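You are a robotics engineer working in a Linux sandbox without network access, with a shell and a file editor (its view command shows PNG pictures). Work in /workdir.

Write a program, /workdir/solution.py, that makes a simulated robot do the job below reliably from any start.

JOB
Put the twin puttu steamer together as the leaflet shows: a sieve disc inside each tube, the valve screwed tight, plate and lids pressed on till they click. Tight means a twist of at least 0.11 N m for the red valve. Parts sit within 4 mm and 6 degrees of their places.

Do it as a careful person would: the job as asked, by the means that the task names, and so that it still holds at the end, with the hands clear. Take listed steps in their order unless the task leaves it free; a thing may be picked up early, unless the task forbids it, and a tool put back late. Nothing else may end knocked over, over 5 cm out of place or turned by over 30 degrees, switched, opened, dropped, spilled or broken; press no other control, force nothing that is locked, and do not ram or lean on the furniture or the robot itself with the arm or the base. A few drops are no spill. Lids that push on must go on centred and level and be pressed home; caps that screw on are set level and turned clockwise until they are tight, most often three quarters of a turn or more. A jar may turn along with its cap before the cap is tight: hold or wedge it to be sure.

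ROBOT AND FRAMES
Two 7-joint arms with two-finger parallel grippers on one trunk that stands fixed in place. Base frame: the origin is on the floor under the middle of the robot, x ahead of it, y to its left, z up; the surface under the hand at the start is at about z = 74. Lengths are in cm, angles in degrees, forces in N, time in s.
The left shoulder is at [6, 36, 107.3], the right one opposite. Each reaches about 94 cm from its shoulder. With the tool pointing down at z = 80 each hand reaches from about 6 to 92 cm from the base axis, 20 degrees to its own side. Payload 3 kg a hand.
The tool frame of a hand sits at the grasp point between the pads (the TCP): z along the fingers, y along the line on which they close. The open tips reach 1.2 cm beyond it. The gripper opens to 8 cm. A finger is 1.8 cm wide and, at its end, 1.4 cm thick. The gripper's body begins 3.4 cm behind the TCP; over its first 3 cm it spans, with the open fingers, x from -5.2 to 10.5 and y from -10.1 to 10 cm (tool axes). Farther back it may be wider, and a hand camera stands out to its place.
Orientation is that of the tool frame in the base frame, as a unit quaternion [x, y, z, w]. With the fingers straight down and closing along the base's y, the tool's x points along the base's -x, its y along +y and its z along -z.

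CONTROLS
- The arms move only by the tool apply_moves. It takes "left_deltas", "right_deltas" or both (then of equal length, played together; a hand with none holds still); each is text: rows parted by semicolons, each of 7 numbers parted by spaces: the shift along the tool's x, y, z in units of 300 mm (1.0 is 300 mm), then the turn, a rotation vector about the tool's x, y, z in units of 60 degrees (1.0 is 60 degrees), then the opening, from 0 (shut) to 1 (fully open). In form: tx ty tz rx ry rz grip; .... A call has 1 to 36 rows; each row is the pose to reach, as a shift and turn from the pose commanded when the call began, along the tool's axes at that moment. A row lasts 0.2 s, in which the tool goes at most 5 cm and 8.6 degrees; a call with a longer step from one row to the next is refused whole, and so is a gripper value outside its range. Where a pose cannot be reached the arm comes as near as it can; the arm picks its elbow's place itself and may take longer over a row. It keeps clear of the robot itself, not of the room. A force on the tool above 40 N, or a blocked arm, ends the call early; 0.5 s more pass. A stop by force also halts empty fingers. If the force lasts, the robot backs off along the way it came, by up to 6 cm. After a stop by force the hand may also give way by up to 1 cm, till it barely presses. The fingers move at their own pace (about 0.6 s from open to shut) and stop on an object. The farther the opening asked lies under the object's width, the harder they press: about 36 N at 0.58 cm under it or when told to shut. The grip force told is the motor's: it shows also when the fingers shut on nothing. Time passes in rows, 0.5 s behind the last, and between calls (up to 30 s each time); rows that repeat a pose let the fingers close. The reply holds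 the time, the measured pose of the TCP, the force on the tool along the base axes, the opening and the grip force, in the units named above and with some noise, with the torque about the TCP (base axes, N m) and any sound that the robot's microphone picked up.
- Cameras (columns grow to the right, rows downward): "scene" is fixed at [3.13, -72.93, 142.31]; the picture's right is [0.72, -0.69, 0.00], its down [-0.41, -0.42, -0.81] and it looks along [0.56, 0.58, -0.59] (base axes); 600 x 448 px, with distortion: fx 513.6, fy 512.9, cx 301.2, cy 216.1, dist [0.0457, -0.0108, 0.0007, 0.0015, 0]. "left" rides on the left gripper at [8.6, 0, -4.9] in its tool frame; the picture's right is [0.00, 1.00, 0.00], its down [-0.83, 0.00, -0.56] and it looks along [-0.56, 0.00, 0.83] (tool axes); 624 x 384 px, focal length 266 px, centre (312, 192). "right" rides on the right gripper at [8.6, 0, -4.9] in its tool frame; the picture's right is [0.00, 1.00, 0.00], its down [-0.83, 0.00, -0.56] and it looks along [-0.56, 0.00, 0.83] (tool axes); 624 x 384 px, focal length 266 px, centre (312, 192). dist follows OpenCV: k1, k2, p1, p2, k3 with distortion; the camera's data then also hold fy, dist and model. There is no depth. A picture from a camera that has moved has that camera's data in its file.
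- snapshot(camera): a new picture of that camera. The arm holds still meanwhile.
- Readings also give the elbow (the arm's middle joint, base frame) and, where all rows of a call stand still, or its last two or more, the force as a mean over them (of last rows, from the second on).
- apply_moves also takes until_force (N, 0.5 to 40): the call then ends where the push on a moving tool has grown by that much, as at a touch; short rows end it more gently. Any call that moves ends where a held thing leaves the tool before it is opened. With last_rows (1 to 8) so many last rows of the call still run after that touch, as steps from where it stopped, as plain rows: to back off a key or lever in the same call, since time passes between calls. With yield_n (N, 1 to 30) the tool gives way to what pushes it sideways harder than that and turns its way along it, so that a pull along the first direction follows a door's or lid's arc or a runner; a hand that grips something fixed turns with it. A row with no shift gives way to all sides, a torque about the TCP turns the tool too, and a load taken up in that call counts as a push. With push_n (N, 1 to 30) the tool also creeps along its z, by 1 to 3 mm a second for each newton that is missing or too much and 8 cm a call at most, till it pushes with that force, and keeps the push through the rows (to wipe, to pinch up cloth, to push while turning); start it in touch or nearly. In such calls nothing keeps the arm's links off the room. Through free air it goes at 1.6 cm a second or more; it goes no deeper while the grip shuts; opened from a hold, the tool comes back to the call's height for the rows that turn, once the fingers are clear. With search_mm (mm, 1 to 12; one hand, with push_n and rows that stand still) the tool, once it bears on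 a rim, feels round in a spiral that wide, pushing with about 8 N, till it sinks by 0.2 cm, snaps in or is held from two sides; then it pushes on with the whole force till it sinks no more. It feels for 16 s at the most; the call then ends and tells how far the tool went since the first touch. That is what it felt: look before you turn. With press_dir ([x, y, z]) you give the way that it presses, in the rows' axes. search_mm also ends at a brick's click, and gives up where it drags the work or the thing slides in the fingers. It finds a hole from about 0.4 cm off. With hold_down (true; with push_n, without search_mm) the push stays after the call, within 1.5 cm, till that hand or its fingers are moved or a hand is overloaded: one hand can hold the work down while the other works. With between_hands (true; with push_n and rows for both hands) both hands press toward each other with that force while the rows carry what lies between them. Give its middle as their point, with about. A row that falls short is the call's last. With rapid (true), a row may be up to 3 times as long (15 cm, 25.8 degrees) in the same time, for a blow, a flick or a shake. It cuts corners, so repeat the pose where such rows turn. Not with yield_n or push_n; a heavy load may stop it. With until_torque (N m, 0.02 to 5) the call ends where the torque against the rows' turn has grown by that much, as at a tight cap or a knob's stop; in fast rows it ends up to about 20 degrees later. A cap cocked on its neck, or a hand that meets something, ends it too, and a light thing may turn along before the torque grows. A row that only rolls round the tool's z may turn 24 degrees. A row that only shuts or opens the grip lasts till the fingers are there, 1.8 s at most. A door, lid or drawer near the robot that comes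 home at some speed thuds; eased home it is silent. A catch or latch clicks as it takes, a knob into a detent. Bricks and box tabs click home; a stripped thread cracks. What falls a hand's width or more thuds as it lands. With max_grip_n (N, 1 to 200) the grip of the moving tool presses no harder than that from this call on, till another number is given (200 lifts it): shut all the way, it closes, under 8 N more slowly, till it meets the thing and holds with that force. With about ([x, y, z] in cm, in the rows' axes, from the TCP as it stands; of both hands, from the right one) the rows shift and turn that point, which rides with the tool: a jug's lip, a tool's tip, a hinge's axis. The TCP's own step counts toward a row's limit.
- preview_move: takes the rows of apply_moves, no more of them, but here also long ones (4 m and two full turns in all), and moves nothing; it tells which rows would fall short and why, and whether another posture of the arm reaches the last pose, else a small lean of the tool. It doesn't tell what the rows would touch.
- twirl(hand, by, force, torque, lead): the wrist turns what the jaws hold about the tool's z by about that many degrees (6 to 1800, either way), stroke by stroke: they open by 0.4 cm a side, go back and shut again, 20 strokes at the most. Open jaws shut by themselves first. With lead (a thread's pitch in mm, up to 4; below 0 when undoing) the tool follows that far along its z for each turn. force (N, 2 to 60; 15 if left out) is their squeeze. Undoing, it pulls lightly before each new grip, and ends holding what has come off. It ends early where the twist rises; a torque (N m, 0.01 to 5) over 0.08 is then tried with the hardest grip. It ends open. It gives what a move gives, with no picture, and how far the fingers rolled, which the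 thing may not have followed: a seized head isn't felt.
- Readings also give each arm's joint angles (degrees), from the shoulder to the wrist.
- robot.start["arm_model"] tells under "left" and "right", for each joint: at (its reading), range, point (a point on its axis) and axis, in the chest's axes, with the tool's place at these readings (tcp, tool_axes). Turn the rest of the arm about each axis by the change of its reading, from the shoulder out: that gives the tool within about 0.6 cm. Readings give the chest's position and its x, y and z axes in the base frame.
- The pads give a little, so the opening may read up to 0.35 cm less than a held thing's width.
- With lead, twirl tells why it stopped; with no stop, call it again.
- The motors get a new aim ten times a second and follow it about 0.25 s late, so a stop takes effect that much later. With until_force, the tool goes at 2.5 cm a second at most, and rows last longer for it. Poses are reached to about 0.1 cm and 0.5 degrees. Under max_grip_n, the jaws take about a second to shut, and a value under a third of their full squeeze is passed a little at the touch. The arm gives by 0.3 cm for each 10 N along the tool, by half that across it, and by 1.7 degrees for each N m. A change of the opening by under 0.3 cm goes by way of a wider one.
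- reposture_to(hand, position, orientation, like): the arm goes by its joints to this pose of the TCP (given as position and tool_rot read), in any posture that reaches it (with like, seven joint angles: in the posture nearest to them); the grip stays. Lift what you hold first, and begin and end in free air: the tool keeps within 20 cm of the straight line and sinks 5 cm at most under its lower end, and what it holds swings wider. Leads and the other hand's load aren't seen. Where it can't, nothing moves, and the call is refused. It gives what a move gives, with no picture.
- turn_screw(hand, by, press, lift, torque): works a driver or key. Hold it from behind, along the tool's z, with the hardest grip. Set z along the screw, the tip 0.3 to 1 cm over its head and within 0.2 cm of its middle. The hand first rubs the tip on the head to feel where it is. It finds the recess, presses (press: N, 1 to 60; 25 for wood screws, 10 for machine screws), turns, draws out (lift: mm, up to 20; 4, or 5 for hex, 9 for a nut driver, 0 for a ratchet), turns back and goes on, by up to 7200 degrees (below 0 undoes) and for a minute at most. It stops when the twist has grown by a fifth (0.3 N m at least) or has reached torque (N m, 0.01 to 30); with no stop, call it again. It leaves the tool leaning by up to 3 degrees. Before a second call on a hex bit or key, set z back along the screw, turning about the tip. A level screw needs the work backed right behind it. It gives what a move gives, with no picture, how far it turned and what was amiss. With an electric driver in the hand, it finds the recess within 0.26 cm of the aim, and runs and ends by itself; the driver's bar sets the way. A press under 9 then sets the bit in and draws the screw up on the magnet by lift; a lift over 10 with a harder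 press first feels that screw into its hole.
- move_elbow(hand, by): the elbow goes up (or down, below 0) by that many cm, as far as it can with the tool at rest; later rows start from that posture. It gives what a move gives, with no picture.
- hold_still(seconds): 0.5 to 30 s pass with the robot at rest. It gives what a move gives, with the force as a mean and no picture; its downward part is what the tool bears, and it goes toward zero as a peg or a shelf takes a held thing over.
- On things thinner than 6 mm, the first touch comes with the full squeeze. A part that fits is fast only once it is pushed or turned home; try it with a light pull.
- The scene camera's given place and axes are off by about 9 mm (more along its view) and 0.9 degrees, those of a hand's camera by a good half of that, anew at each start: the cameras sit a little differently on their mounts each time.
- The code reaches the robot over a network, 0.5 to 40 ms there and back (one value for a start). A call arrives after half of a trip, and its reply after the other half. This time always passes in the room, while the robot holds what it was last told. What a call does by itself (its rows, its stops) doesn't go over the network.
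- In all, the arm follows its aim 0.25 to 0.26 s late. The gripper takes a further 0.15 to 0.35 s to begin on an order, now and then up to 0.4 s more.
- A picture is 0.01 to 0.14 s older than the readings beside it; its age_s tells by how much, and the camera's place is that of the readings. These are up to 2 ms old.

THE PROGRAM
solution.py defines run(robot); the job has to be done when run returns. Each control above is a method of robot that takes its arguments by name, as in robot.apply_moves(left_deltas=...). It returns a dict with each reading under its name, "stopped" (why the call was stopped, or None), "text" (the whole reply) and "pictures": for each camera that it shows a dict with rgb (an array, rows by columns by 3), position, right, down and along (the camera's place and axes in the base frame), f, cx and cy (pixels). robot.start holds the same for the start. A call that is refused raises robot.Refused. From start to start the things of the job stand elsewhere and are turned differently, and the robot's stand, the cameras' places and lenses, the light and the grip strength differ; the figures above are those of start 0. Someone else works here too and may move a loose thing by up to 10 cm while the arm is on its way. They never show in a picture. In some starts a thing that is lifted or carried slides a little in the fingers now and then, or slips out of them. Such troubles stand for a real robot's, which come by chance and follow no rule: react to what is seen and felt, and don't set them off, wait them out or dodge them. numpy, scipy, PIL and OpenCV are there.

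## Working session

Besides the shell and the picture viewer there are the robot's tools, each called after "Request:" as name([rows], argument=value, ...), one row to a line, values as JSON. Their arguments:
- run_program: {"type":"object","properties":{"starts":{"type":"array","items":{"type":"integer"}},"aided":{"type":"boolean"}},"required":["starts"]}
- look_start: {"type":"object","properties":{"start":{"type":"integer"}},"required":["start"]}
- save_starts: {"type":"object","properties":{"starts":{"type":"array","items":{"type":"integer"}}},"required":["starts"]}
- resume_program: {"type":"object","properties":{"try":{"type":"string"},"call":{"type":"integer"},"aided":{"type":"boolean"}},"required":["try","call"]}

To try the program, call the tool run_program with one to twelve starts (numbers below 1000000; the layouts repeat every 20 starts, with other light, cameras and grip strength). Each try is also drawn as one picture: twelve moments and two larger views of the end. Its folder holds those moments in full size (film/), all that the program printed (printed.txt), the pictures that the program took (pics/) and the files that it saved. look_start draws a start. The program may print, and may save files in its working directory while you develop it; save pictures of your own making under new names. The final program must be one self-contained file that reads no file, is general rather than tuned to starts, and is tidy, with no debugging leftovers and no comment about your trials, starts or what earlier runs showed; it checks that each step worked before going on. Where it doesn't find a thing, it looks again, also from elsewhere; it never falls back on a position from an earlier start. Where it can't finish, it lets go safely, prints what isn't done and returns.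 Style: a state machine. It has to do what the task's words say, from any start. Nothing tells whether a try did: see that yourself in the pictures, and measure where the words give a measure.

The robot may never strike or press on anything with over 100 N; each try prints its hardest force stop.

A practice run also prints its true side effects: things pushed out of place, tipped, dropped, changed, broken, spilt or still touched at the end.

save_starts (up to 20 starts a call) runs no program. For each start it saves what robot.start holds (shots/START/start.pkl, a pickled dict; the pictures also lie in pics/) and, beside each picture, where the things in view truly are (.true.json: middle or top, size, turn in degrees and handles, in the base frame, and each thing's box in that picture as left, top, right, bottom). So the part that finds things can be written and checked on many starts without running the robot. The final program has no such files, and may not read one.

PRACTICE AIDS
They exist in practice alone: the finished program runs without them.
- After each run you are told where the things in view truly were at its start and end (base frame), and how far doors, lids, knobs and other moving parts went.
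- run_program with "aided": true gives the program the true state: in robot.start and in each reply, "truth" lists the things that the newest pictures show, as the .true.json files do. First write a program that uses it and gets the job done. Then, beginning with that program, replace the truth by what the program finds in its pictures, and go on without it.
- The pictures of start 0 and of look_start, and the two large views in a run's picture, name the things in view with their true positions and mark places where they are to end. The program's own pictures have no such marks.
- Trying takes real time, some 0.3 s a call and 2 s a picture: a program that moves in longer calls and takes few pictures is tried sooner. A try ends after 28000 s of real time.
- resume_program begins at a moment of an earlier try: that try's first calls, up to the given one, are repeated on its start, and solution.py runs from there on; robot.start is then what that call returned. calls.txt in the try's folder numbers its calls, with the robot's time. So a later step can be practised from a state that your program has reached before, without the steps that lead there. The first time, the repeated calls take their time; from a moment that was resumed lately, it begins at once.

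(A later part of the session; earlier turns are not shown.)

Request:
run_program(starts=[0,1,2,3,4,5,6,7,9,13,17,19], aided=true)

```text
start 0: the program ran to its end; ended at 45 s after 33 calls; force stops 0; side effects: none; picture: runs/014_start0/film.png
truly, at the start (base frame, cm): puttu pot middle [57.9, -3.6, 78.7], turned 176.0 degrees; orange gasket middle [69.8, -27.9, 74.8], turned -90.0 degrees; sieve disc middle [71.7, 38.9, 75.8], turned -94.0 degrees; puttu tube middle [50.4, -22.9, 80.7], turned -106.0 degrees; sieve disc middle [57.6, 38.2, 75.8], turned 147.0 degrees; puttu tube middle [67.6, -48.1, 80.7], turned -107.0 degrees; socket plate middle [61.4, 20.7, 75.8], turned -63.0 degrees; red valve middle [39.7, 10.1, 75.3], turned 168.0 degrees; tube lid middle [49.6, -35.8, 75.5], turned 179.0 degrees; tube lid middle [52.7, -51.5, 75.5], turned 128.0 degrees; leaflet middle [87.0, -6.3, 87.3], turned -90.0 degrees
truly, at the end (base frame, cm): puttu pot middle [57.9, -3.6, 78.7], turned 176.0 degrees; orange gasket middle [69.8, -27.9, 74.8], turned -90.0 degrees; sieve disc middle [71.7, 38.9, 75.8], turned -94.0 degrees; puttu tube middle [50.4, -22.9, 80.7], turned -106.0 degrees; sieve disc middle [57.6, 38.2, 75.8], turned 147.0 degrees; puttu tube middle [67.6, -48.1, 80.7], turned -107.0 degrees; socket plate middle [61.4, 20.7, 75.8], turned -63.0 degrees; red valve middle [39.7, 10.1, 75.3], turned 168.0 degrees; tube lid middle [49.6, -35.8, 75.5], turned 179.0 degrees; tube lid middle [52.7, -51.5, 75.5], turned 128.0 degrees; leaflet middle [87.0, -6.3, 87.3], turned -90.0 degrees
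survey left [ 50.4   40.02 112.36] [-0.6, -6.9, -3.7, 116.1, -2.0, 90.8, -4.0] W8218 2.0
survey right [ 50.49 -39.93 112.36] [1.0, -6.9, -5.3, 116.1, -1.7, 90.6, -3.7] W8218 2.0
survey left [ 72.68  37.79 112.41] [-0.2, 42.9, -2.4, 44.4, 1.0, 112.7, -1.6] W8222 4.1
survey right [ 72.53 -38.32 112.03] [0.3, 41.5, -4.0, 47.5, 1.6, 110.9, -2.7] W8222 4.1
survey left [ 60.12  18.14 112.37] [12.7, 15.1, 4.0, 88.5, 4.7, 95.6, 16.4] W8226 6.1
survey right [ 59.73 -17.76 112.97] [14.3, 14.7, 2.7, 88.2, 4.9, 96.5, 16.5] W8227 6.1
calib left [53.47 -6.34 99.42] [33.2, 19.6, 9.4, 104.1, -3.9, 56.8, 76.9] W8233 10.6
calib left [60.1  -5.27 96.97] [30.2, 56.2, 15.9, 45.3, -11.5, 107.6, 4.3] W8236 13.4
calib left [60.3   1.16 99.36] [4.8, 24.1, 31.6, 101.3, -14.4, 58.9, -75.5] W8241 16.3
calib left [ 51.54   6.23 108.4 ] [4.2, -1.3, 28.7, 117.9, 0.8, 63.2, -24.7] W8246 18.7
calib right [5.376e+01 2.000e-02 9.927e+01] [17.6, 13.9, 20.6, 113.5, -6.5, 53.3, 79.6] W8254 24.1
calib right [60.17 -2.41 96.94] [15.2, 43.6, 25.1, 70.1, -14.0, 97.8, 7.9] W8257 26.9
calib right [59.93 -8.7  99.35] [-11.1, 18.2, 40.7, 111.6, -14.6, 55.1, -75.3] W8261 29.9
calib right [ 50.77 -12.87 108.52] [-12.6, -10.3, 38.1, 125.6, 7.4, 62.7, -30.1] W8265 32.2
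hand right [ 51.89 -21.74 107.93] [-5.4, -9.7, 4.7, 136.6, 62.0, 71.4, -122.5] W8269 35.5
hand right [ 51.88 -21.75 107.92] [-5.4, -9.7, 4.7, 136.5, 62.0, 71.4, -122.5] W8274 39.4
hand right [ 51.89 -21.75 107.92] [-5.4, -9.7, 4.7, 136.5, 62.0, 71.4, -122.5] W8280 44.6

start 1: the program ran to its end; ended at 32 s after 27 calls; force stops 0; side effects: none; picture: runs/014_start1/film.png
truly, at the start (base frame, cm): puttu pot middle [65.8, -4.5, 78.7], turned -175.0 degrees; orange gasket middle [58.3, -33.8, 74.7], turned 0.0 degrees; sieve disc middle [30.0, 14.0, 75.8], turned 142.0 degrees; puttu tube middle [55.2, -48.2, 80.7], turned 12.0 degrees; sieve disc middle [55.7, 24.5, 75.8], turned -150.0 degrees; puttu tube middle [43.1, -56.3, 80.7], turned 91.0 degrees; socket plate middle [38.6, -4.6, 75.8], turned 90.0 degrees; red valve middle [69.6, 8.9, 75.3], turned 6.0 degrees; tube lid middle [34.3, -26.4, 75.5], turned -142.0 degrees; tube lid middle [63.5, -54.4, 75.5], turned 79.0 degrees; leaflet middle [91.5, -11.3, 87.3], turned -90.0 degrees
truly, at the end (base frame, cm): puttu pot middle [65.8, -4.5, 78.7], turned -175.0 degrees; orange gasket middle [58.3, -33.8, 74.7], turned 0.0 degrees; sieve disc middle [30.0, 14.0, 75.8], turned 142.0 degrees; puttu tube middle [55.2, -48.2, 80.7], turned 12.0 degrees; sieve disc middle [55.7, 24.5, 75.8], turned -150.0 degrees; puttu tube middle [43.1, -56.3, 80.7], turned 91.0 degrees; socket plate middle [38.6, -4.6, 75.8], turned 90.0 degrees; red valve middle [69.6, 8.9, 75.3], turned 6.0 degrees; tube lid middle [34.3, -26.4, 75.5], turned -142.0 degrees; tube lid middle [63.5, -54.4, 75.5], turned 79.0 degrees; leaflet middle [91.5, -11.3, 87.3], turned -90.0 degrees
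survey left [ 50.78  39.95 112.55] [0.4, -6.4, -4.5, 115.2, -1.8, 91.0, -3.9] W8217 1.8
survey right [ 50.6  -39.79 112.45] [-1.5, -6.7, -2.6, 115.8, -1.7, 90.7, -3.7] W8218 1.8
survey left [ 72.16  38.03 112.34] [0.4, 40.2, -3.4, 49.2, 0.9, 110.6, -2.5] W8221 3.9
survey right [ 72.46 -38.09 112.73] [-0.8, 42.7, -1.5, 44.4, 0.2, 113.2, -2.1] W8222 3.9
survey left [ 60.12  18.05 112.51] [13.5, 15.2, 3.2, 88.1, 4.8, 96.0, 16.4] W8226 5.8
survey right [ 59.91 -18.02 112.4 ] [11.9, 14.9, 5.0, 88.8, 4.7, 95.7, 16.7] W8227 5.8
calib left [61.84 -7.83 99.3 ] [35.1, 32.7, 4.0, 83.4, -2.5, 63.7, 75.4] W8233 10.3
calib left [65.52 -6.53 97.87] [31.4, 64.5, 9.5, 28.1, -3.5, 104.5, 30.7] W8236 12.3
calib left [67.93  0.26 99.41] [12.6, 35.9, 23.2, 81.1, -14.8, 66.0, -76.5] W8241 15.8
calib left [ 59.11   5.03 108.51] [13.6, 11.5, 18.0, 102.3, -3.6, 66.7, -21.4] W8246 18.2
calib right [61.05 -0.42 99.15] [18.2, 23.8, 16.8, 98.8, -7.8, 59.0, 79.8] W8253 23.8
calib right [67.74 -3.04 97.24] [23.1, 66.4, 16.8, 26.0, -12.6, 113.7, 10.1] W8257 26.6
calib right [67.46 -9.83 99.18] [-1.8, 28.0, 29.3, 95.5, -15.1, 60.6, -75.7] W8261 29.8
calib right [ 57.97 -13.04 108.37] [-1.2, 3.1, 25.5, 113.2, -1.6, 63.7, -22.4] W8264 32.1

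start 2: the program ran to its end; ended at 32 s after 27 calls; force stops 0; side effects: none; picture: runs/014_start2/film.png
truly, at the start (base frame, cm): puttu pot middle [43.1, -10.2, 78.7], turned 36.0 degrees; orange gasket middle [73.8, -25.2, 74.8], turned -90.0 degrees; sieve disc middle [76.5, -11.3, 75.8], turned 127.0 degrees; puttu tube middle [63.5, 3.7, 80.7], turned -98.0 degrees; sieve disc middle [62.1, 38.0, 75.8], turned -80.0 degrees; puttu tube middle [68.1, -46.0, 80.7], turned 38.0 degrees; socket plate middle [64.6, 20.4, 75.8], turned 88.0 degrees; red valve middle [82.2, 31.7, 75.3], turned 55.0 degrees; tube lid middle [42.4, -38.9, 75.5], turned -56.0 degrees; tube lid middle [53.1, -32.6, 75.5], turned -6.0 degrees
truly, at the end (base frame, cm): puttu pot middle [43.1, -10.2, 78.7], turned 36.0 degrees; orange gasket middle [73.8, -25.2, 74.8], turned -90.0 degrees; sieve disc middle [76.5, -11.3, 75.8], turned 127.0 degrees; puttu tube middle [63.5, 3.7, 80.7], turned -98.0 degrees; sieve disc middle [62.1, 38.0, 75.8], turned -80.0 degrees; puttu tube middle [68.1, -46.0, 80.7], turned 38.0 degrees; socket plate middle [64.6, 20.4, 75.8], turned 88.0 degrees; red valve middle [82.2, 31.7, 75.3], turned 55.0 degrees; tube lid middle [42.4, -38.9, 75.5], turned -56.0 degrees; tube lid middle [53.1, -32.6, 75.5], turned -6.0 degrees
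survey left [ 50.47  39.94 112.6 ] [-0.4, -6.9, -3.8, 115.8, -1.6, 91.0, -3.9] W8159 1.6
survey right [ 50.39 -39.86 112.47] [-3.0, -7.2, -1.3, 116.3, -1.5, 90.6, -3.8] W8160 1.6
survey left [ 72.16  37.92 112.06] [-0.1, 40.1, -2.5, 49.7, 0.8, 110.3, -2.1] W8163 3.7
survey right [ 72.5  -38.14 112.53] [-1.6, 42.4, -0.2, 45.1, -0.4, 112.6, -1.6] W8164 3.7
survey left [ 60.52  18.07 112.63] [12.9, 16.1, 3.9, 86.7, 4.5, 96.6, 16.6] W8167 5.8
survey right [ 60.3  -18.07 112.32] [10.9, 15.7, 6.3, 87.8, 4.0, 96.0, 16.6] W8168 5.8
calib left [ 37.93 -11.88  99.29] [36.8, 10.1, 20.1, 118.5, -4.6, 51.9, 78.1] W8173 10.8
calib left [ 44.85 -12.36  97.  ] [33.7, 39.5, 24.5, 76.7, -12.6, 95.2, 7.7] W8176 13.6
calib left [46.69 -6.14 99.23] [8.8, 14.2, 39.0, 116.1, -11.3, 53.0, -77.5] W8182 16.6
calib left [ 39.41   0.71 108.45] [7.5, -14.1, 36.9, 129.0, 9.3, 62.5, -31.8] W8185 19.0
calib right [38.19 -7.42 99.2 ] [8.7, -16.2, 33.0, 146.3, 11.7, 48.2, 68.0] W8191 24.1
calib right [45.77 -8.46 97.08] [8.5, 13.9, 27.7, 115.1, -5.4, 80.5, 4.2] W8195 26.9
calib right [ 45.41 -15.19  99.22] [6.5, -12.1, 21.4, 143.9, 5.9, 47.4, -91.4] W8198 29.9
calib right [ 36.36 -19.53 108.44] [0.9, -41.2, 24.6, 151.2, 16.9, 68.2, -41.2] W8202 32.3

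start 3: the program ran to its end; ended at 32 s after 27 calls; force stops 0; side effects: none; picture: runs/014_start3/film.png
truly, at the start (base frame, cm): puttu pot middle [69.5, 12.5, 78.7], turned 79.0 degrees; orange gasket middle [79.1, -14.1, 74.8], turned -89.0 degrees; sieve disc middle [51.2, 20.7, 75.8], turned 106.0 degrees; puttu tube middle [64.4, -17.4, 80.7], turned -47.0 degrees; sieve disc middle [83.5, 43.8, 75.8], turned -113.0 degrees; puttu tube middle [76.5, -28.0, 80.7], turned -107.0 degrees; socket plate middle [53.3, 38.6, 75.8], turned -170.0 degrees; red valve middle [68.4, 33.0, 75.3], turned -109.0 degrees; tube lid middle [51.2, -23.9, 75.5], turned -74.0 degrees; tube lid middle [52.0, -33.8, 75.5], turned 138.0 degrees
truly, at the end (base frame, cm): puttu pot middle [69.5, 12.5, 78.7], turned 79.0 degrees; orange gasket middle [79.1, -14.1, 74.8], turned -89.0 degrees; sieve disc middle [51.2, 20.7, 75.8], turned 106.0 degrees; puttu tube middle [64.4, -17.4, 80.7], turned -47.0 degrees; sieve disc middle [83.5, 43.8, 75.8], turned -113.0 degrees; puttu tube middle [76.5, -28.0, 80.7], turned -107.0 degrees; socket plate middle [53.3, 38.6, 75.8], turned -170.0 degrees; red valve middle [68.4, 33.0, 75.3], turned -109.0 degrees; tube lid middle [51.2, -23.9, 75.5], turned -74.0 degrees; tube lid middle [52.0, -33.8, 75.5], turned 138.0 degrees; leaflet middle [96.0, 7.8, 87.3], turned -89.0 degrees
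survey left [ 50.42  39.92 112.48] [-5.0, -6.8, 0.6, 115.9, -1.5, 91.1, -4.3] W8187 2.4
survey right [ 50.49 -40.13 112.43] [10.2, -7.0, -14.0, 115.9, -2.9, 90.9, -2.9] W8189 2.4
survey left [ 72.43  38.19 112.64] [-2.5, 41.8, 1.6, 46.0, -1.6, 112.2, -1.5] W8191 4.4
survey right [ 72.33 -37.9  112.64] [4.6, 41.7, -12.1, 46.9, 6.4, 111.9, -4.5] W8193 4.4
survey left [ 60.41  17.93 112.22] [9.3, 15.7, 8.2, 87.9, 3.6, 95.4, 17.6] W8196 6.4
survey right [ 60.37 -17.92 112.33] [21.5, 15.8, -6.0, 87.6, 6.7, 96.0, 15.1] W8197 6.4
calib left [65.98  8.27 99.46] [21.3, 23.5, 3.9, 97.8, -1.5, 58.7, 75.4] W8202 10.6
calib left [71.48 11.24 97.17] [17.4, 64.7, 9.2, 28.6, -5.9, 112.2, 9.8] W8206 13.2
calib left [70.4  17.85 99.33] [-1.8, 26.3, 20.6, 95.6, -10.6, 59.7, -78.1] W8210 16.3
calib left [ 60.73  20.02 108.4 ] [0.4, 3.6, 16.3, 112.3, -1.1, 64.5, -23.3] W8214 18.6
calib right [65.14 15.43 99.28] [38.5, 53.6, 5.3, 47.7, -4.4, 78.9, 75.1] W8221 24.4
calib right [65.73 15.24 99.05] [38.5, 64.4, 6.1, 28.2, -4.0, 89.9, 67.3] W8223 25.4
calib right [72.    7.69 99.34] [25.8, 60.0, 19.9, 38.0, -17.0, 84.0, -79.6] W8228 29.7
calib right [ 63.22   2.64 108.33] [22.2, 26.3, 15.1, 81.2, -6.9, 73.4, -19.5] W8231 32.0

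start 4: the program ran to its end; ended at 32 s after 27 calls; force stops 0; side effects: none; picture: runs/014_start4/film.png
truly, at the start (base frame, cm): puttu pot middle [63.8, -0.3, 78.7], turned 178.0 degrees; orange gasket middle [73.4, -24.5, 74.8], turned -86.0 degrees; sieve disc middle [83.0, 25.1, 75.8], turned -160.0 degrees; puttu tube middle [40.9, -3.5, 80.7], turned -5.0 degrees; sieve disc middle [42.4, 5.7, 75.8], turned 69.0 degrees; puttu tube middle [58.4, -23.4, 80.7], turned -180.0 degrees; socket plate middle [60.6, 23.1, 75.8], turned 163.0 degrees; red valve middle [54.3, 38.7, 75.3], turned -62.0 degrees; tube lid middle [69.8, -40.2, 75.5], turned 132.0 degrees; tube lid middle [52.9, -39.0, 75.5], turned 160.0 degrees
truly, at the end (base frame, cm): puttu pot middle [63.8, -0.3, 78.7], turned 178.0 degrees; orange gasket middle [73.4, -24.5, 74.8], turned -86.0 degrees; sieve disc middle [83.0, 25.1, 75.8], turned -160.0 degrees; puttu tube middle [40.9, -3.5, 80.7], turned -5.0 degrees; sieve disc middle [42.4, 5.7, 75.8], turned 69.0 degrees; puttu tube middle [58.4, -23.4, 80.7], turned -180.0 degrees; socket plate middle [60.6, 23.1, 75.8], turned 163.0 degrees; red valve middle [54.3, 38.7, 75.3], turned -62.0 degrees; tube lid middle [69.8, -40.2, 75.5], turned 132.0 degrees; tube lid middle [52.9, -39.0, 75.5], turned 160.0 degrees; leaflet middle [89.2, -1.9, 87.3], turned -86.0 degrees
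survey left [ 50.29  39.93 112.42] [-2.4, -7.3, -1.9, 116.4, -1.7, 90.6, -3.9] W8184 2.0
survey right [ 50.46 -40.03 112.62] [4.3, -7.0, -8.4, 115.8, -2.1, 91.0, -3.7] W8184 2.0
survey left [ 72.53  38.03 112.42] [-1.2, 42.3, -0.7, 45.4, -0.1, 112.3, -1.8] W8187 4.0
survey right [ 72.13 -38.06 112.22] [2.0, 40.4, -6.9, 49.3, 3.3, 110.6, -3.5] W8188 4.0
survey left [ 60.43  17.94 112.2 ] [11.4, 15.9, 5.7, 87.6, 4.3, 95.7, 16.9] W8192 6.0
survey right [ 60.57 -18.03 112.49] [16.9, 16.3, -0.7, 86.5, 5.3, 96.7, 16.1] W8193 6.0
calib left [59.56 -3.67 99.28] [30.5, 24.9, 6.9, 96.1, -3.3, 59.5, 76.3] W8197 10.1
calib left [65.16 -1.87 97.57] [29.4, 64.5, 8.6, 28.2, -5.1, 111.9, 11.2] W8200 12.6
calib left [65.82  4.8  99.29] [10.3, 27.5, 20.5, 93.8, -10.9, 60.6, -77.9] W8204 15.8
calib left [ 56.67   8.88 108.31] [12.2, 4.1, 16.3, 111.8, -1.1, 64.0, -23.4] W8209 18.1
calib right [59.77  2.94 99.38] [24.9, 24.6, 12.7, 96.9, -5.9, 59.2, 78.0] W8215 23.6
calib right [65.35  1.34 97.12] [27.5, 64.9, 14.0, 28.8, -9.9, 111.9, 10.5] W8219 26.2
calib right [65.85 -5.33 99.43] [-0.3, 29.5, 32.8, 94.0, -17.6, 61.7, -74.1] W8223 29.4
calib right [ 56.63  -9.47 108.33] [-0.9, 4.0, 29.2, 112.3, -2.0, 64.1, -22.4] W8227 31.7

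start 5: the program ran to its end; ended at 32 s after 27 calls; force stops 0; side effects: none; picture: runs/014_start5/film.png
truly, at the start (base frame, cm): puttu pot middle [61.8, -13.2, 78.7], turned 87.0 degrees; orange gasket middle [82.7, -26.2, 74.8], turned -89.0 degrees; sieve disc middle [77.0, -10.0, 75.8], turned 13.0 degrees; puttu tube middle [51.7, -46.2, 80.7], turned -33.0 degrees; sieve disc middle [82.9, 13.5, 75.8], turned 163.0 degrees; puttu tube middle [86.1, -46.3, 80.7], turned -93.0 degrees; socket plate middle [49.4, 10.9, 75.8], turned -87.0 degrees; red valve middle [76.6, 21.7, 75.3], turned 38.0 degrees; tube lid middle [42.3, -27.2, 75.5], turned 1.0 degrees; tube lid middle [68.8, -31.1, 75.5], turned -4.0 degrees
truly, at the end (base frame, cm): puttu pot middle [61.8, -13.2, 78.7], turned 87.0 degrees; orange gasket middle [82.7, -26.2, 74.8], turned -89.0 degrees; sieve disc middle [77.0, -10.0, 75.8], turned 13.0 degrees; puttu tube middle [51.7, -46.2, 80.7], turned -33.0 degrees; sieve disc middle [82.9, 13.5, 75.8], turned 163.0 degrees; puttu tube middle [86.1, -46.3, 80.7], turned -93.0 degrees; socket plate middle [49.4, 10.9, 75.8], turned -87.0 degrees; red valve middle [76.6, 21.7, 75.3], turned 38.0 degrees; tube lid middle [42.3, -27.2, 75.5], turned 1.0 degrees; tube lid middle [68.8, -31.1, 75.5], turned -4.0 degrees
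survey left [ 50.03  39.96 112.65] [3.5, -7.6, -7.6, 116.4, -2.2, 91.1, -3.6] W8187 2.2
survey right [ 50.46 -39.97 112.37] [-3.3, -6.9, -1.1, 116.1, -1.6, 90.6, -4.3] W8188 2.2
survey left [ 72.76  37.98 112.05] [1.5, 42.8, -6.1, 45.2, 3.1, 112.1, -2.9] W8191 4.1
survey right [ 72.42 -37.95 112.18] [-1.4, 41.5, -0.1, 47.1, -0.7, 111.7, -1.1] W8193 4.1
survey left [ 60.26  17.83 112.8 ] [16.2, 15.5, 0.2, 87.2, 5.5, 96.5, 16.4] W8196 6.0
survey right [ 60.28 -18.11 112.74] [10.5, 15.4, 6.5, 87.6, 4.2, 96.2, 16.7] W8196 6.0
calib left [ 57.01 -15.63  98.94] [42.1, 36.2, 4.4, 78.2, -3.0, 65.4, 75.3] W8202 11.0
calib left [ 60.3  -15.23  98.13] [39.3, 64.9, 9.2, 27.4, -3.2, 101.1, 39.2] W8205 12.7
calib left [64.68 -8.48 99.16] [21.2, 40.9, 23.1, 73.1, -15.8, 69.1, -76.6] W8210 16.4
calib left [ 56.12  -3.   108.48] [22.1, 15.3, 17.7, 97.2, -4.9, 68.1, -20.2] W8214 18.7
calib right [58.44 -9.04 99.08] [9.5, 12.8, 18.6, 115.0, -5.3, 53.4, 79.0] W8220 24.3
calib right [ 64.53 -12.21  96.97] [6.3, 41.7, 23.2, 72.7, -12.5, 96.5, 7.0] W8223 27.1
calib right [ 62.99 -18.52  99.6 ] [-17.9, 15.4, 37.1, 113.7, -11.8, 54.1, -76.9] W8228 30.0
calib right [ 53.15 -20.92 108.06] [-22.0, -11.8, 37.8, 127.5, 8.4, 62.2, -30.6] W8231 32.3

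start 6: the program ran to its end; ended at 33 s after 27 calls; force stops 0; side effects: none; picture: runs/014_start6/film.png
truly, at the start (base frame, cm): puttu pot middle [69.2, -7.4, 78.7], turned -98.0 degrees; orange gasket middle [77.4, -33.4, 74.8], turned -88.0 degrees; sieve disc middle [65.8, 23.0, 75.8], turned -34.0 degrees; puttu tube middle [53.0, -17.9, 80.7], turned -154.0 degrees; sieve disc middle [74.0, 11.0, 75.8], turned -91.0 degrees; puttu tube middle [77.2, -49.1, 80.7], turned -89.0 degrees; socket plate middle [45.9, 4.9, 75.8], turned -119.0 degrees; red valve middle [64.6, 10.6, 75.3], turned 46.0 degrees; tube lid middle [35.8, -37.7, 75.5], turned 74.0 degrees; tube lid middle [60.8, -28.2, 75.5], turned 78.0 degrees
truly, at the end (base frame, cm): puttu pot middle [69.2, -7.4, 78.7], turned -98.0 degrees; orange gasket middle [77.4, -33.4, 74.8], turned -88.0 degrees; sieve disc middle [65.8, 23.0, 75.8], turned -34.0 degrees; puttu tube middle [53.0, -17.9, 80.7], turned -154.0 degrees; sieve disc middle [74.0, 11.0, 75.8], turned -91.0 degrees; puttu tube middle [77.2, -49.1, 80.7], turned -89.0 degrees; socket plate middle [45.9, 4.9, 75.8], turned -119.0 degrees; red valve middle [64.6, 10.6, 75.3], turned 46.0 degrees; tube lid middle [35.8, -37.7, 75.5], turned 74.0 degrees; tube lid middle [60.8, -28.2, 75.5], turned 78.0 degrees; leaflet middle [93.9, -11.2, 87.3], turned -88.0 degrees
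survey left [ 50.6   40.17 112.3 ] [-0.5, -6.6, -3.9, 115.8, -1.8, 90.7, -4.2] W8215 2.1
survey right [ 50.37 -40.11 112.29] [-1.2, -6.9, -3.1, 116.3, -2.0, 90.6, -3.8] W8216 2.1
survey left [ 72.33  37.82 112.39] [0.1, 41.1, -2.6, 47.5, 0.6, 111.3, -2.2] W8219 4.2
survey right [ 72.38 -37.83 112.56] [-0.6, 41.6, -1.8, 46.5, 0.8, 112.0, -1.9] W8220 4.2
survey left [ 60.34  17.47 112.37] [13.3, 15.9, 4.0, 87.3, 4.7, 95.9, 17.2] W8224 6.2
survey right [ 60.27 -18.38 112.7 ] [12.1, 15.1, 4.5, 88.0, 4.3, 96.0, 16.3] W8224 6.2
calib left [ 64.98 -10.26  99.78] [35.8, 41.3, 3.5, 68.5, -2.3, 69.8, 74.7] W8230 10.6
calib left [67.15 -9.62 98.78] [33.3, 65.9, 8.6, 24.9, -3.6, 98.0, 50.0] W8234 12.1
calib left [71.28 -2.49 99.06] [16.5, 46.5, 22.8, 63.7, -16.8, 73.0, -76.6] W8239 16.1
calib left [ 62.55   1.96 108.62] [16.7, 20.2, 17.0, 90.0, -6.3, 70.9, -19.6] W8243 18.4
calib right [65.68 -3.69 98.91] [17.8, 27.7, 12.7, 92.7, -6.8, 60.6, 78.1] W8251 24.6
calib right [70.42 -5.97 97.64] [19.9, 65.9, 14.9, 26.2, -9.2, 110.8, 18.3] W8255 27.0
calib right [ 70.56 -12.75  99.26] [1.4, 30.1, 22.7, 90.4, -12.9, 62.1, -77.1] W8260 30.4
calib right [ 60.79 -15.55 108.5 ] [3.0, 5.9, 18.1, 109.4, -1.8, 64.7, -22.6] W8263 32.8

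start 7: the program ran to its end; ended at 32 s after 27 calls; force stops 0; side effects: none; picture: runs/014_start7/film.png
truly, at the start (base frame, cm): puttu pot middle [53.6, 2.6, 78.7], turned -17.0 degrees; orange gasket middle [73.6, -21.4, 74.8], turned -87.0 degrees; sieve disc middle [72.4, 1.9, 75.8], turned -138.0 degrees; puttu tube middle [71.7, -35.1, 80.7], turned -72.0 degrees; sieve disc middle [71.1, 30.0, 75.8], turned -27.0 degrees; puttu tube middle [57.8, -31.3, 80.7], turned 107.0 degrees; socket plate middle [85.8, 37.1, 75.8], turned -16.0 degrees; red valve middle [47.5, 18.5, 75.3], turned -105.0 degrees; tube lid middle [47.1, -37.7, 75.5], turned 113.0 degrees; tube lid middle [50.8, -16.6, 75.5], turned 11.0 degrees
truly, at the end (base frame, cm): puttu pot middle [53.6, 2.6, 78.7], turned -17.0 degrees; orange gasket middle [73.6, -21.4, 74.8], turned -87.0 degrees; sieve disc middle [72.4, 1.9, 75.8], turned -138.0 degrees; puttu tube middle [71.7, -35.1, 80.7], turned -72.0 degrees; sieve disc middle [71.1, 30.0, 75.8], turned -27.0 degrees; puttu tube middle [57.8, -31.3, 80.7], turned 107.0 degrees; socket plate middle [85.8, 37.1, 75.8], turned -16.0 degrees; red valve middle [47.5, 18.5, 75.3], turned -105.0 degrees; tube lid middle [47.1, -37.7, 75.5], turned 113.0 degrees; tube lid middle [50.8, -16.6, 75.5], turned 11.0 degrees
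survey left [ 50.42  40.02 112.43] [-3.4, -6.9, -1.0, 116.0, -1.7, 90.8, -4.3] W8159 2.3
survey right [ 50.41 -40.01 112.45] [7.5, -7.2, -11.3, 116.2, -2.7, 90.7, -3.3] W8160 2.3
survey left [ 72.35  38.02 112.44] [-1.7, 41.1, 0.1, 47.5, -0.5, 111.3, -1.3] W8163 4.3
survey right [ 72.34 -38.11 112.41] [3.3, 41.2, -9.7, 47.8, 5.0, 111.3, -3.9] W8163 4.3
survey left [ 60.39  18.03 112.55] [10.6, 15.8, 6.6, 87.2, 3.9, 96.3, 17.1] W8166 6.3
survey right [ 60.52 -17.92 112.63] [19.1, 16.0, -3.4, 86.8, 6.4, 96.6, 15.1] W8167 6.3
calib left [49.09 -0.43 99.29] [26.6, 7.9, 14.0, 121.0, -2.5, 51.1, 77.0] W8171 10.3
calib left [56.1   0.86 96.92] [21.4, 36.6, 18.4, 80.0, -9.0, 93.3, 5.4] W8175 13.1
calib left [55.9   7.56 99.26] [1.1, 10.6, 29.6, 118.8, -6.9, 51.8, -80.6] W8179 16.0
calib left [ 46.97  12.08 108.41] [0.3, -14.9, 28.2, 131.2, 8.0, 62.2, -30.8] W8182 18.3
calib right [49.19  5.38 99.3 ] [26.9, 13.8, 17.8, 113.3, -5.1, 53.7, 78.1] W8189 23.5
calib right [55.85  4.35 97.05] [24.1, 44.2, 22.8, 68.2, -12.8, 98.6, 7.6] W8193 26.2
calib right [56.25 -2.19 99.36] [-1.6, 17.9, 38.1, 111.4, -13.4, 55.0, -76.3] W8197 29.2
calib right [ 47.63  -7.19 108.31] [-2.8, -9.3, 36.0, 125.3, 6.0, 62.6, -28.8] W8201 31.5

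start 9: the program ran to its end; ended at 33 s after 27 calls; force stops 0; side effects: none; picture: runs/014_start9/film.png
truly, at the start (base frame, cm): puttu pot middle [60.6, -3.9, 78.7], turned 178.0 degrees; orange gasket middle [73.0, -34.7, 74.8], turned -83.0 degrees; sieve disc middle [73.5, 38.8, 75.8], turned 158.0 degrees; puttu tube middle [40.2, -4.2, 80.7], turned 129.0 degrees; sieve disc middle [82.0, 17.5, 75.8], turned 6.0 degrees; puttu tube middle [46.5, -21.0, 80.7], turned -134.0 degrees; socket plate middle [50.4, 18.2, 75.8], turned -109.0 degrees; red valve middle [50.7, 35.8, 75.3], turned 98.0 degrees; tube lid middle [51.0, -48.2, 75.5], turned -171.0 degrees; leaflet middle [87.6, -11.2, 87.3], turned -83.0 degrees
truly, at the end (base frame, cm): puttu pot middle [60.6, -3.9, 78.7], turned 178.0 degrees; orange gasket middle [73.0, -34.7, 74.8], turned -83.0 degrees; sieve disc middle [73.5, 38.8, 75.8], turned 158.0 degrees; puttu tube middle [40.2, -4.2, 80.7], turned 129.0 degrees; sieve disc middle [82.0, 17.5, 75.8], turned 6.0 degrees; puttu tube middle [46.5, -21.0, 80.7], turned -134.0 degrees; socket plate middle [50.4, 18.2, 75.8], turned -109.0 degrees; red valve middle [50.7, 35.8, 75.3], turned 98.0 degrees; tube lid middle [51.0, -48.2, 75.5], turned -171.0 degrees; tube lid middle [35.2, -26.2, 75.5], turned 103.0 degrees; leaflet middle [87.6, -11.2, 87.3], turned -83.0 degrees
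survey left [ 50.48  40.02 112.52] [-0.4, -6.9, -3.8, 115.9, -2.0, 90.9, -4.1] W8216 1.9
survey right [ 50.37 -40.07 112.46] [2.2, -7.1, -6.4, 116.1, -2.1, 90.8, -3.6] W8217 1.9
survey left [ 72.43  38.1  112.24] [-0.3, 41.5, -2.6, 47.2, 1.0, 111.4, -2.1] W8220 4.0
survey right [ 72.44 -37.93 112.35] [1.0, 41.5, -4.9, 47.1, 2.3, 111.4, -2.7] W8221 4.0
survey left [ 60.28  17.99 112.61] [13.0, 15.6, 3.9, 87.3, 4.5, 96.5, 16.6] W8225 6.2
survey right [ 60.22 -17.98 112.5 ] [15.1, 15.5, 1.5, 87.6, 5.0, 96.3, 15.9] W8226 6.2
calib left [56.12 -7.01 99.39] [34.0, 23.6, 7.6, 97.9, -3.5, 58.6, 76.6] W8232 10.6
calib left [62.25 -5.74 97.15] [32.7, 65.9, 11.8, 26.6, -8.1, 113.1, 9.7] W8237 13.3
calib left [62.98  1.04 99.33] [12.5, 26.7, 22.4, 95.3, -11.6, 60.3, -77.6] W8242 16.5
calib left [ 54.07   5.8  108.34] [13.8, 3.0, 18.6, 113.1, -1.0, 64.0, -23.5] W8247 18.9
calib right [56.45 -0.29 99.17] [20.3, 17.1, 16.1, 108.7, -5.7, 54.9, 78.7] W8254 24.4
calib right [63.21 -2.56 97.11] [18.2, 49.7, 21.4, 58.1, -13.6, 102.5, 6.4] W8258 27.1
calib right [62.53 -9.   99.24] [-8.1, 21.9, 37.2, 106.1, -15.8, 57.3, -74.7] W8262 30.1
calib right [ 53.19 -12.93 108.39] [-9.6, -5.5, 34.7, 121.9, 3.5, 62.4, -26.9] W8266 32.5

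start 13: the program ran to its end; ended at 32 s after 27 calls; force stops 0; side effects: none; picture: runs/014_start13/film.png
truly, at the start (base frame, cm): puttu pot middle [64.8, -1.8, 78.7], turned -94.0 degrees; orange gasket middle [66.8, -33.0, 74.7], turned 75.0 degrees; sieve disc middle [49.8, 18.9, 75.8], turned -176.0 degrees; puttu tube middle [43.4, -2.2, 80.7], turned -89.0 degrees; sieve disc middle [67.8, 17.9, 75.8], turned 111.0 degrees; puttu tube middle [63.2, -57.4, 80.7], turned -150.0 degrees; socket plate middle [53.9, 34.7, 75.8], turned -47.0 degrees; red valve middle [43.5, 4.6, 75.3], turned 51.0 degrees; tube lid middle [41.2, -42.2, 75.5], turned 64.0 degrees; tube lid middle [42.8, -24.5, 75.5], turned -114.0 degrees; leaflet middle [88.4, 0.1, 87.3], turned -92.0 degrees
truly, at the end (base frame, cm): puttu pot middle [64.8, -1.8, 78.7], turned -94.0 degrees; orange gasket middle [66.8, -33.0, 74.7], turned 75.0 degrees; sieve disc middle [49.8, 18.9, 75.8], turned -176.0 degrees; puttu tube middle [43.4, -2.2, 80.7], turned -89.0 degrees; sieve disc middle [67.8, 17.9, 75.8], turned 111.0 degrees; puttu tube middle [63.2, -57.4, 80.7], turned -150.0 degrees; socket plate middle [53.9, 34.7, 75.8], turned -47.0 degrees; red valve middle [43.5, 4.6, 75.3], turned 51.0 degrees; tube lid middle [41.2, -42.2, 75.5], turned 64.0 degrees; tube lid middle [42.8, -24.5, 75.5], turned -114.0 degrees; leaflet middle [88.4, 0.1, 87.3], turned -92.0 degrees
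survey left [ 50.36  39.95 112.49] [0.2, -7.1, -4.4, 116.2, -1.9, 90.7, -3.9] W8189 2.0
survey right [ 50.18 -40.1  112.56] [1.0, -7.5, -5.3, 116.4, -2.1, 90.8, -3.7] W8190 2.0
survey left [ 72.39  37.99 112.26] [0.0, 41.2, -3.1, 47.7, 1.4, 111.1, -2.1] W8193 4.0
survey right [ 72.63 -37.86 112.15] [0.4, 43.0, -3.8, 44.8, 1.8, 112.6, -2.5] W8194 4.0
survey left [ 60.33  18.1  112.59] [13.3, 15.7, 3.3, 87.4, 4.8, 96.3, 16.3] W8197 6.0
survey right [ 60.36 -18.06 112.53] [14.2, 15.7, 2.5, 87.3, 4.7, 96.2, 16.6] W8198 6.0
calib left [60.25 -4.94 99.19] [33.3, 27.2, 4.5, 92.3, -2.7, 60.9, 75.9] W8203 10.3
calib left [65.64 -3.82 97.51] [29.0, 63.1, 11.2, 31.3, -5.5, 106.6, 20.6] W8207 12.5
calib left [66.85  3.23 99.42] [10.2, 30.9, 22.5, 88.8, -13.1, 62.9, -76.6] W8210 15.8
calib left [ 57.87   7.65 108.2 ] [11.7, 7.3, 17.8, 108.0, -2.6, 65.1, -22.3] W8214 18.2
calib right [60.69  1.69 99.45] [21.3, 24.7, 15.4, 97.0, -7.9, 59.2, 79.4] W8221 23.8
calib right [ 6.627e+01 -3.000e-02  9.724e+01] [24.7, 64.7, 17.8, 29.5, -12.4, 111.6, 13.2] W8225 26.5
calib right [66.66 -6.95 99.3 ] [0.0, 28.9, 30.5, 94.3, -16.2, 61.1, -74.8] W8230 29.7
calib right [ 57.37 -10.88 108.35] [-0.1, 4.0, 26.7, 112.2, -1.8, 64.1, -22.7] W8233 32.1

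start 17: the program ran to its end; ended at 31 s after 27 calls; force stops 0; side effects: none; picture: runs/014_start17/film.png
truly, at the start (base frame, cm): puttu pot middle [45.3, -5.8, 78.7], turned 79.0 degrees; orange gasket middle [75.0, -23.5, 74.8], turned -86.0 degrees; sieve disc middle [63.1, -9.6, 75.8], turned -72.0 degrees; puttu tube middle [50.2, -27.7, 80.7], turned -146.0 degrees; sieve disc middle [70.6, 16.7, 75.8], turned 81.0 degrees; puttu tube middle [72.8, 0.7, 80.7], turned -62.0 degrees; socket plate middle [39.2, 19.8, 75.8], turned 84.0 degrees; red valve middle [71.7, 30.8, 75.3], turned -73.0 degrees; tube lid middle [54.0, -43.8, 75.5], turned -104.0 degrees; tube lid middle [68.7, -39.2, 75.5], turned 178.0 degrees
truly, at the end (base frame, cm): puttu pot middle [45.3, -5.8, 78.7], turned 79.0 degrees; orange gasket middle [75.0, -23.5, 74.8], turned -86.0 degrees; sieve disc middle [63.1, -9.6, 75.8], turned -72.0 degrees; puttu tube middle [50.2, -27.7, 80.7], turned -146.0 degrees; sieve disc middle [70.6, 16.7, 75.8], turned 81.0 degrees; puttu tube middle [72.8, 0.7, 80.7], turned -62.0 degrees; socket plate middle [39.2, 19.8, 75.8], turned 84.0 degrees; red valve middle [71.7, 30.8, 75.3], turned -73.0 degrees; tube lid middle [54.0, -43.8, 75.5], turned -104.0 degrees; tube lid middle [68.7, -39.2, 75.5], turned 178.0 degrees
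survey left [ 50.65  39.9  112.5 ] [1.1, -6.6, -5.1, 115.6, -2.0, 90.8, -3.5] W8160 1.8
survey right [ 50.46 -40.04 112.49] [-2.7, -6.7, -1.8, 115.7, -1.6, 91.1, -4.1] W8160 1.8
survey left [ 72.15  38.05 112.31] [0.4, 40.4, -3.9, 49.0, 1.8, 110.8, -2.7] W8163 3.7
survey right [ 72.31 -38.03 112.45] [-1.3, 40.8, -0.6, 47.9, -0.1, 111.2, -1.7] W8164 3.7
survey left [ 60.46  18.13 112.54] [14.0, 15.8, 2.5, 87.2, 4.9, 96.3, 16.1] W8167 5.7
survey right [ 60.43 -18.02 112.33] [11.3, 15.7, 5.9, 87.7, 3.9, 95.7, 16.8] W8167 5.7
calib left [40.34 -8.09 99.02] [35.1, 7.5, 17.3, 122.0, -2.9, 50.9, 77.4] W8171 10.3
calib left [47.32 -7.97 97.22] [30.4, 35.0, 21.4, 82.9, -9.8, 92.4, 6.8] W8175 13.1
calib left [48.57 -1.37 99.27] [9.5, 9.5, 32.7, 120.6, -6.9, 51.3, -80.9] W8180 16.0
calib left [ 40.67   4.88 108.43] [8.5, -17.1, 31.3, 132.5, 9.9, 62.7, -32.6] W8183 18.3
calib right [40.78 -2.83 99.18] [9.9, -6.4, 33.6, 137.4, 4.4, 48.2, 72.9] W8189 23.4
calib right [47.5  -4.13 96.89] [9.4, 21.9, 31.2, 105.7, -9.1, 83.9, 7.2] W8193 26.1
calib right [ 47.85 -10.54  99.32] [-1.6, -4.8, 32.8, 135.8, 3.1, 48.2, -88.6] W8197 29.1
calib right [ 39.08 -15.74 108.25] [-4.7, -34.4, 32.5, 145.0, 19.6, 66.2, -42.6] W8201 31.4

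start 19: the program ran to its end; ended at 32 s after 27 calls; force stops 0; side effects: none; picture: runs/014_start19/film.png
truly, at the start (base frame, cm): puttu pot middle [53.5, 9.4, 78.7], turned -135.0 degrees; orange gasket middle [86.8, -23.7, 74.7], turned 161.0 degrees; sieve disc middle [62.9, 55.6, 75.8], turned -88.0 degrees; puttu tube middle [53.2, -32.1, 80.7], turned -14.0 degrees; sieve disc middle [77.2, 25.2, 75.8], turned 90.0 degrees; puttu tube middle [75.6, 0.5, 80.7], turned 73.0 degrees; socket plate middle [56.4, 35.4, 75.8], turned -86.0 degrees; red valve middle [68.7, 34.3, 75.3], turned 51.0 degrees; tube lid middle [69.2, -26.0, 75.5], turned 176.0 degrees; tube lid middle [52.0, -16.9, 75.5], turned -3.0 degrees
truly, at the end (base frame, cm): puttu pot middle [53.5, 9.4, 78.7], turned -135.0 degrees; orange gasket middle [86.8, -23.7, 74.7], turned 161.0 degrees; sieve disc middle [62.9, 55.6, 75.8], turned -88.0 degrees; puttu tube middle [53.2, -32.1, 80.7], turned -14.0 degrees; sieve disc middle [77.2, 25.2, 75.8], turned 90.0 degrees; puttu tube middle [75.6, 0.5, 80.7], turned 73.0 degrees; socket plate middle [56.4, 35.4, 75.8], turned -86.0 degrees; red valve middle [68.7, 34.3, 75.3], turned 51.0 degrees; tube lid middle [69.2, -26.0, 75.5], turned 176.0 degrees; tube lid middle [52.0, -16.9, 75.5], turned -3.0 degrees
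survey left [ 50.36  39.97 112.44] [-6.5, -7.1, 2.0, 116.2, -1.2, 90.7, -4.4] W8161 2.7
survey right [ 50.56 -40.11 112.44] [11.9, -7.1, -15.7, 115.9, -3.1, 90.7, -2.7] W8162 2.7
survey left [ 72.77  37.74 112.3 ] [-2.8, 42.9, 3.1, 44.6, -2.2, 112.4, -0.7] W8165 4.8
survey right [ 72.21 -37.82 112.3 ] [5.6, 41.4, -13.6, 48.1, 7.2, 111.5, -4.8] W8166 4.8
survey left [ 59.84  18.23 112.41] [7.9, 14.8, 9.6, 89.1, 3.5, 95.5, 17.4] W8169 6.8
survey right [ 60.21 -17.99 112.78] [22.6, 15.7, -7.5, 87.2, 7.3, 96.9, 14.3] W8169 6.8
calib left [49.39  5.67 99.47] [19.3, 2.3, 15.8, 127.8, -0.9, 50.0, 76.3] W8174 10.8
calib left [56.25  8.3  96.94] [14.4, 28.9, 17.6, 92.1, -7.3, 88.6, 4.8] W8177 13.6
calib left [55.11 14.6  99.27] [-0.7, 3.6, 24.4, 126.9, -2.2, 49.7, -84.4] W8181 16.5
calib left [ 46.03  18.26 108.27] [-4.5, -21.8, 26.2, 137.4, 11.0, 62.8, -34.0] W8184 18.8
calib right [48.58 11.99 98.96] [36.7, 21.0, 13.0, 103.0, -5.2, 56.7, 77.9] W8191 24.4
calib right [55.87 11.33 97.06] [37.0, 61.6, 18.1, 35.8, -14.1, 112.0, 4.0] W8193 27.2
calib right [56.59  4.99 99.49] [8.5, 26.0, 35.1, 99.6, -17.2, 60.0, -74.1] W8197 30.1
calib right [ 48.56  -1.24 108.08] [6.6, -0.3, 32.5, 117.4, 0.4, 62.6, -24.7] W8201 32.4
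```

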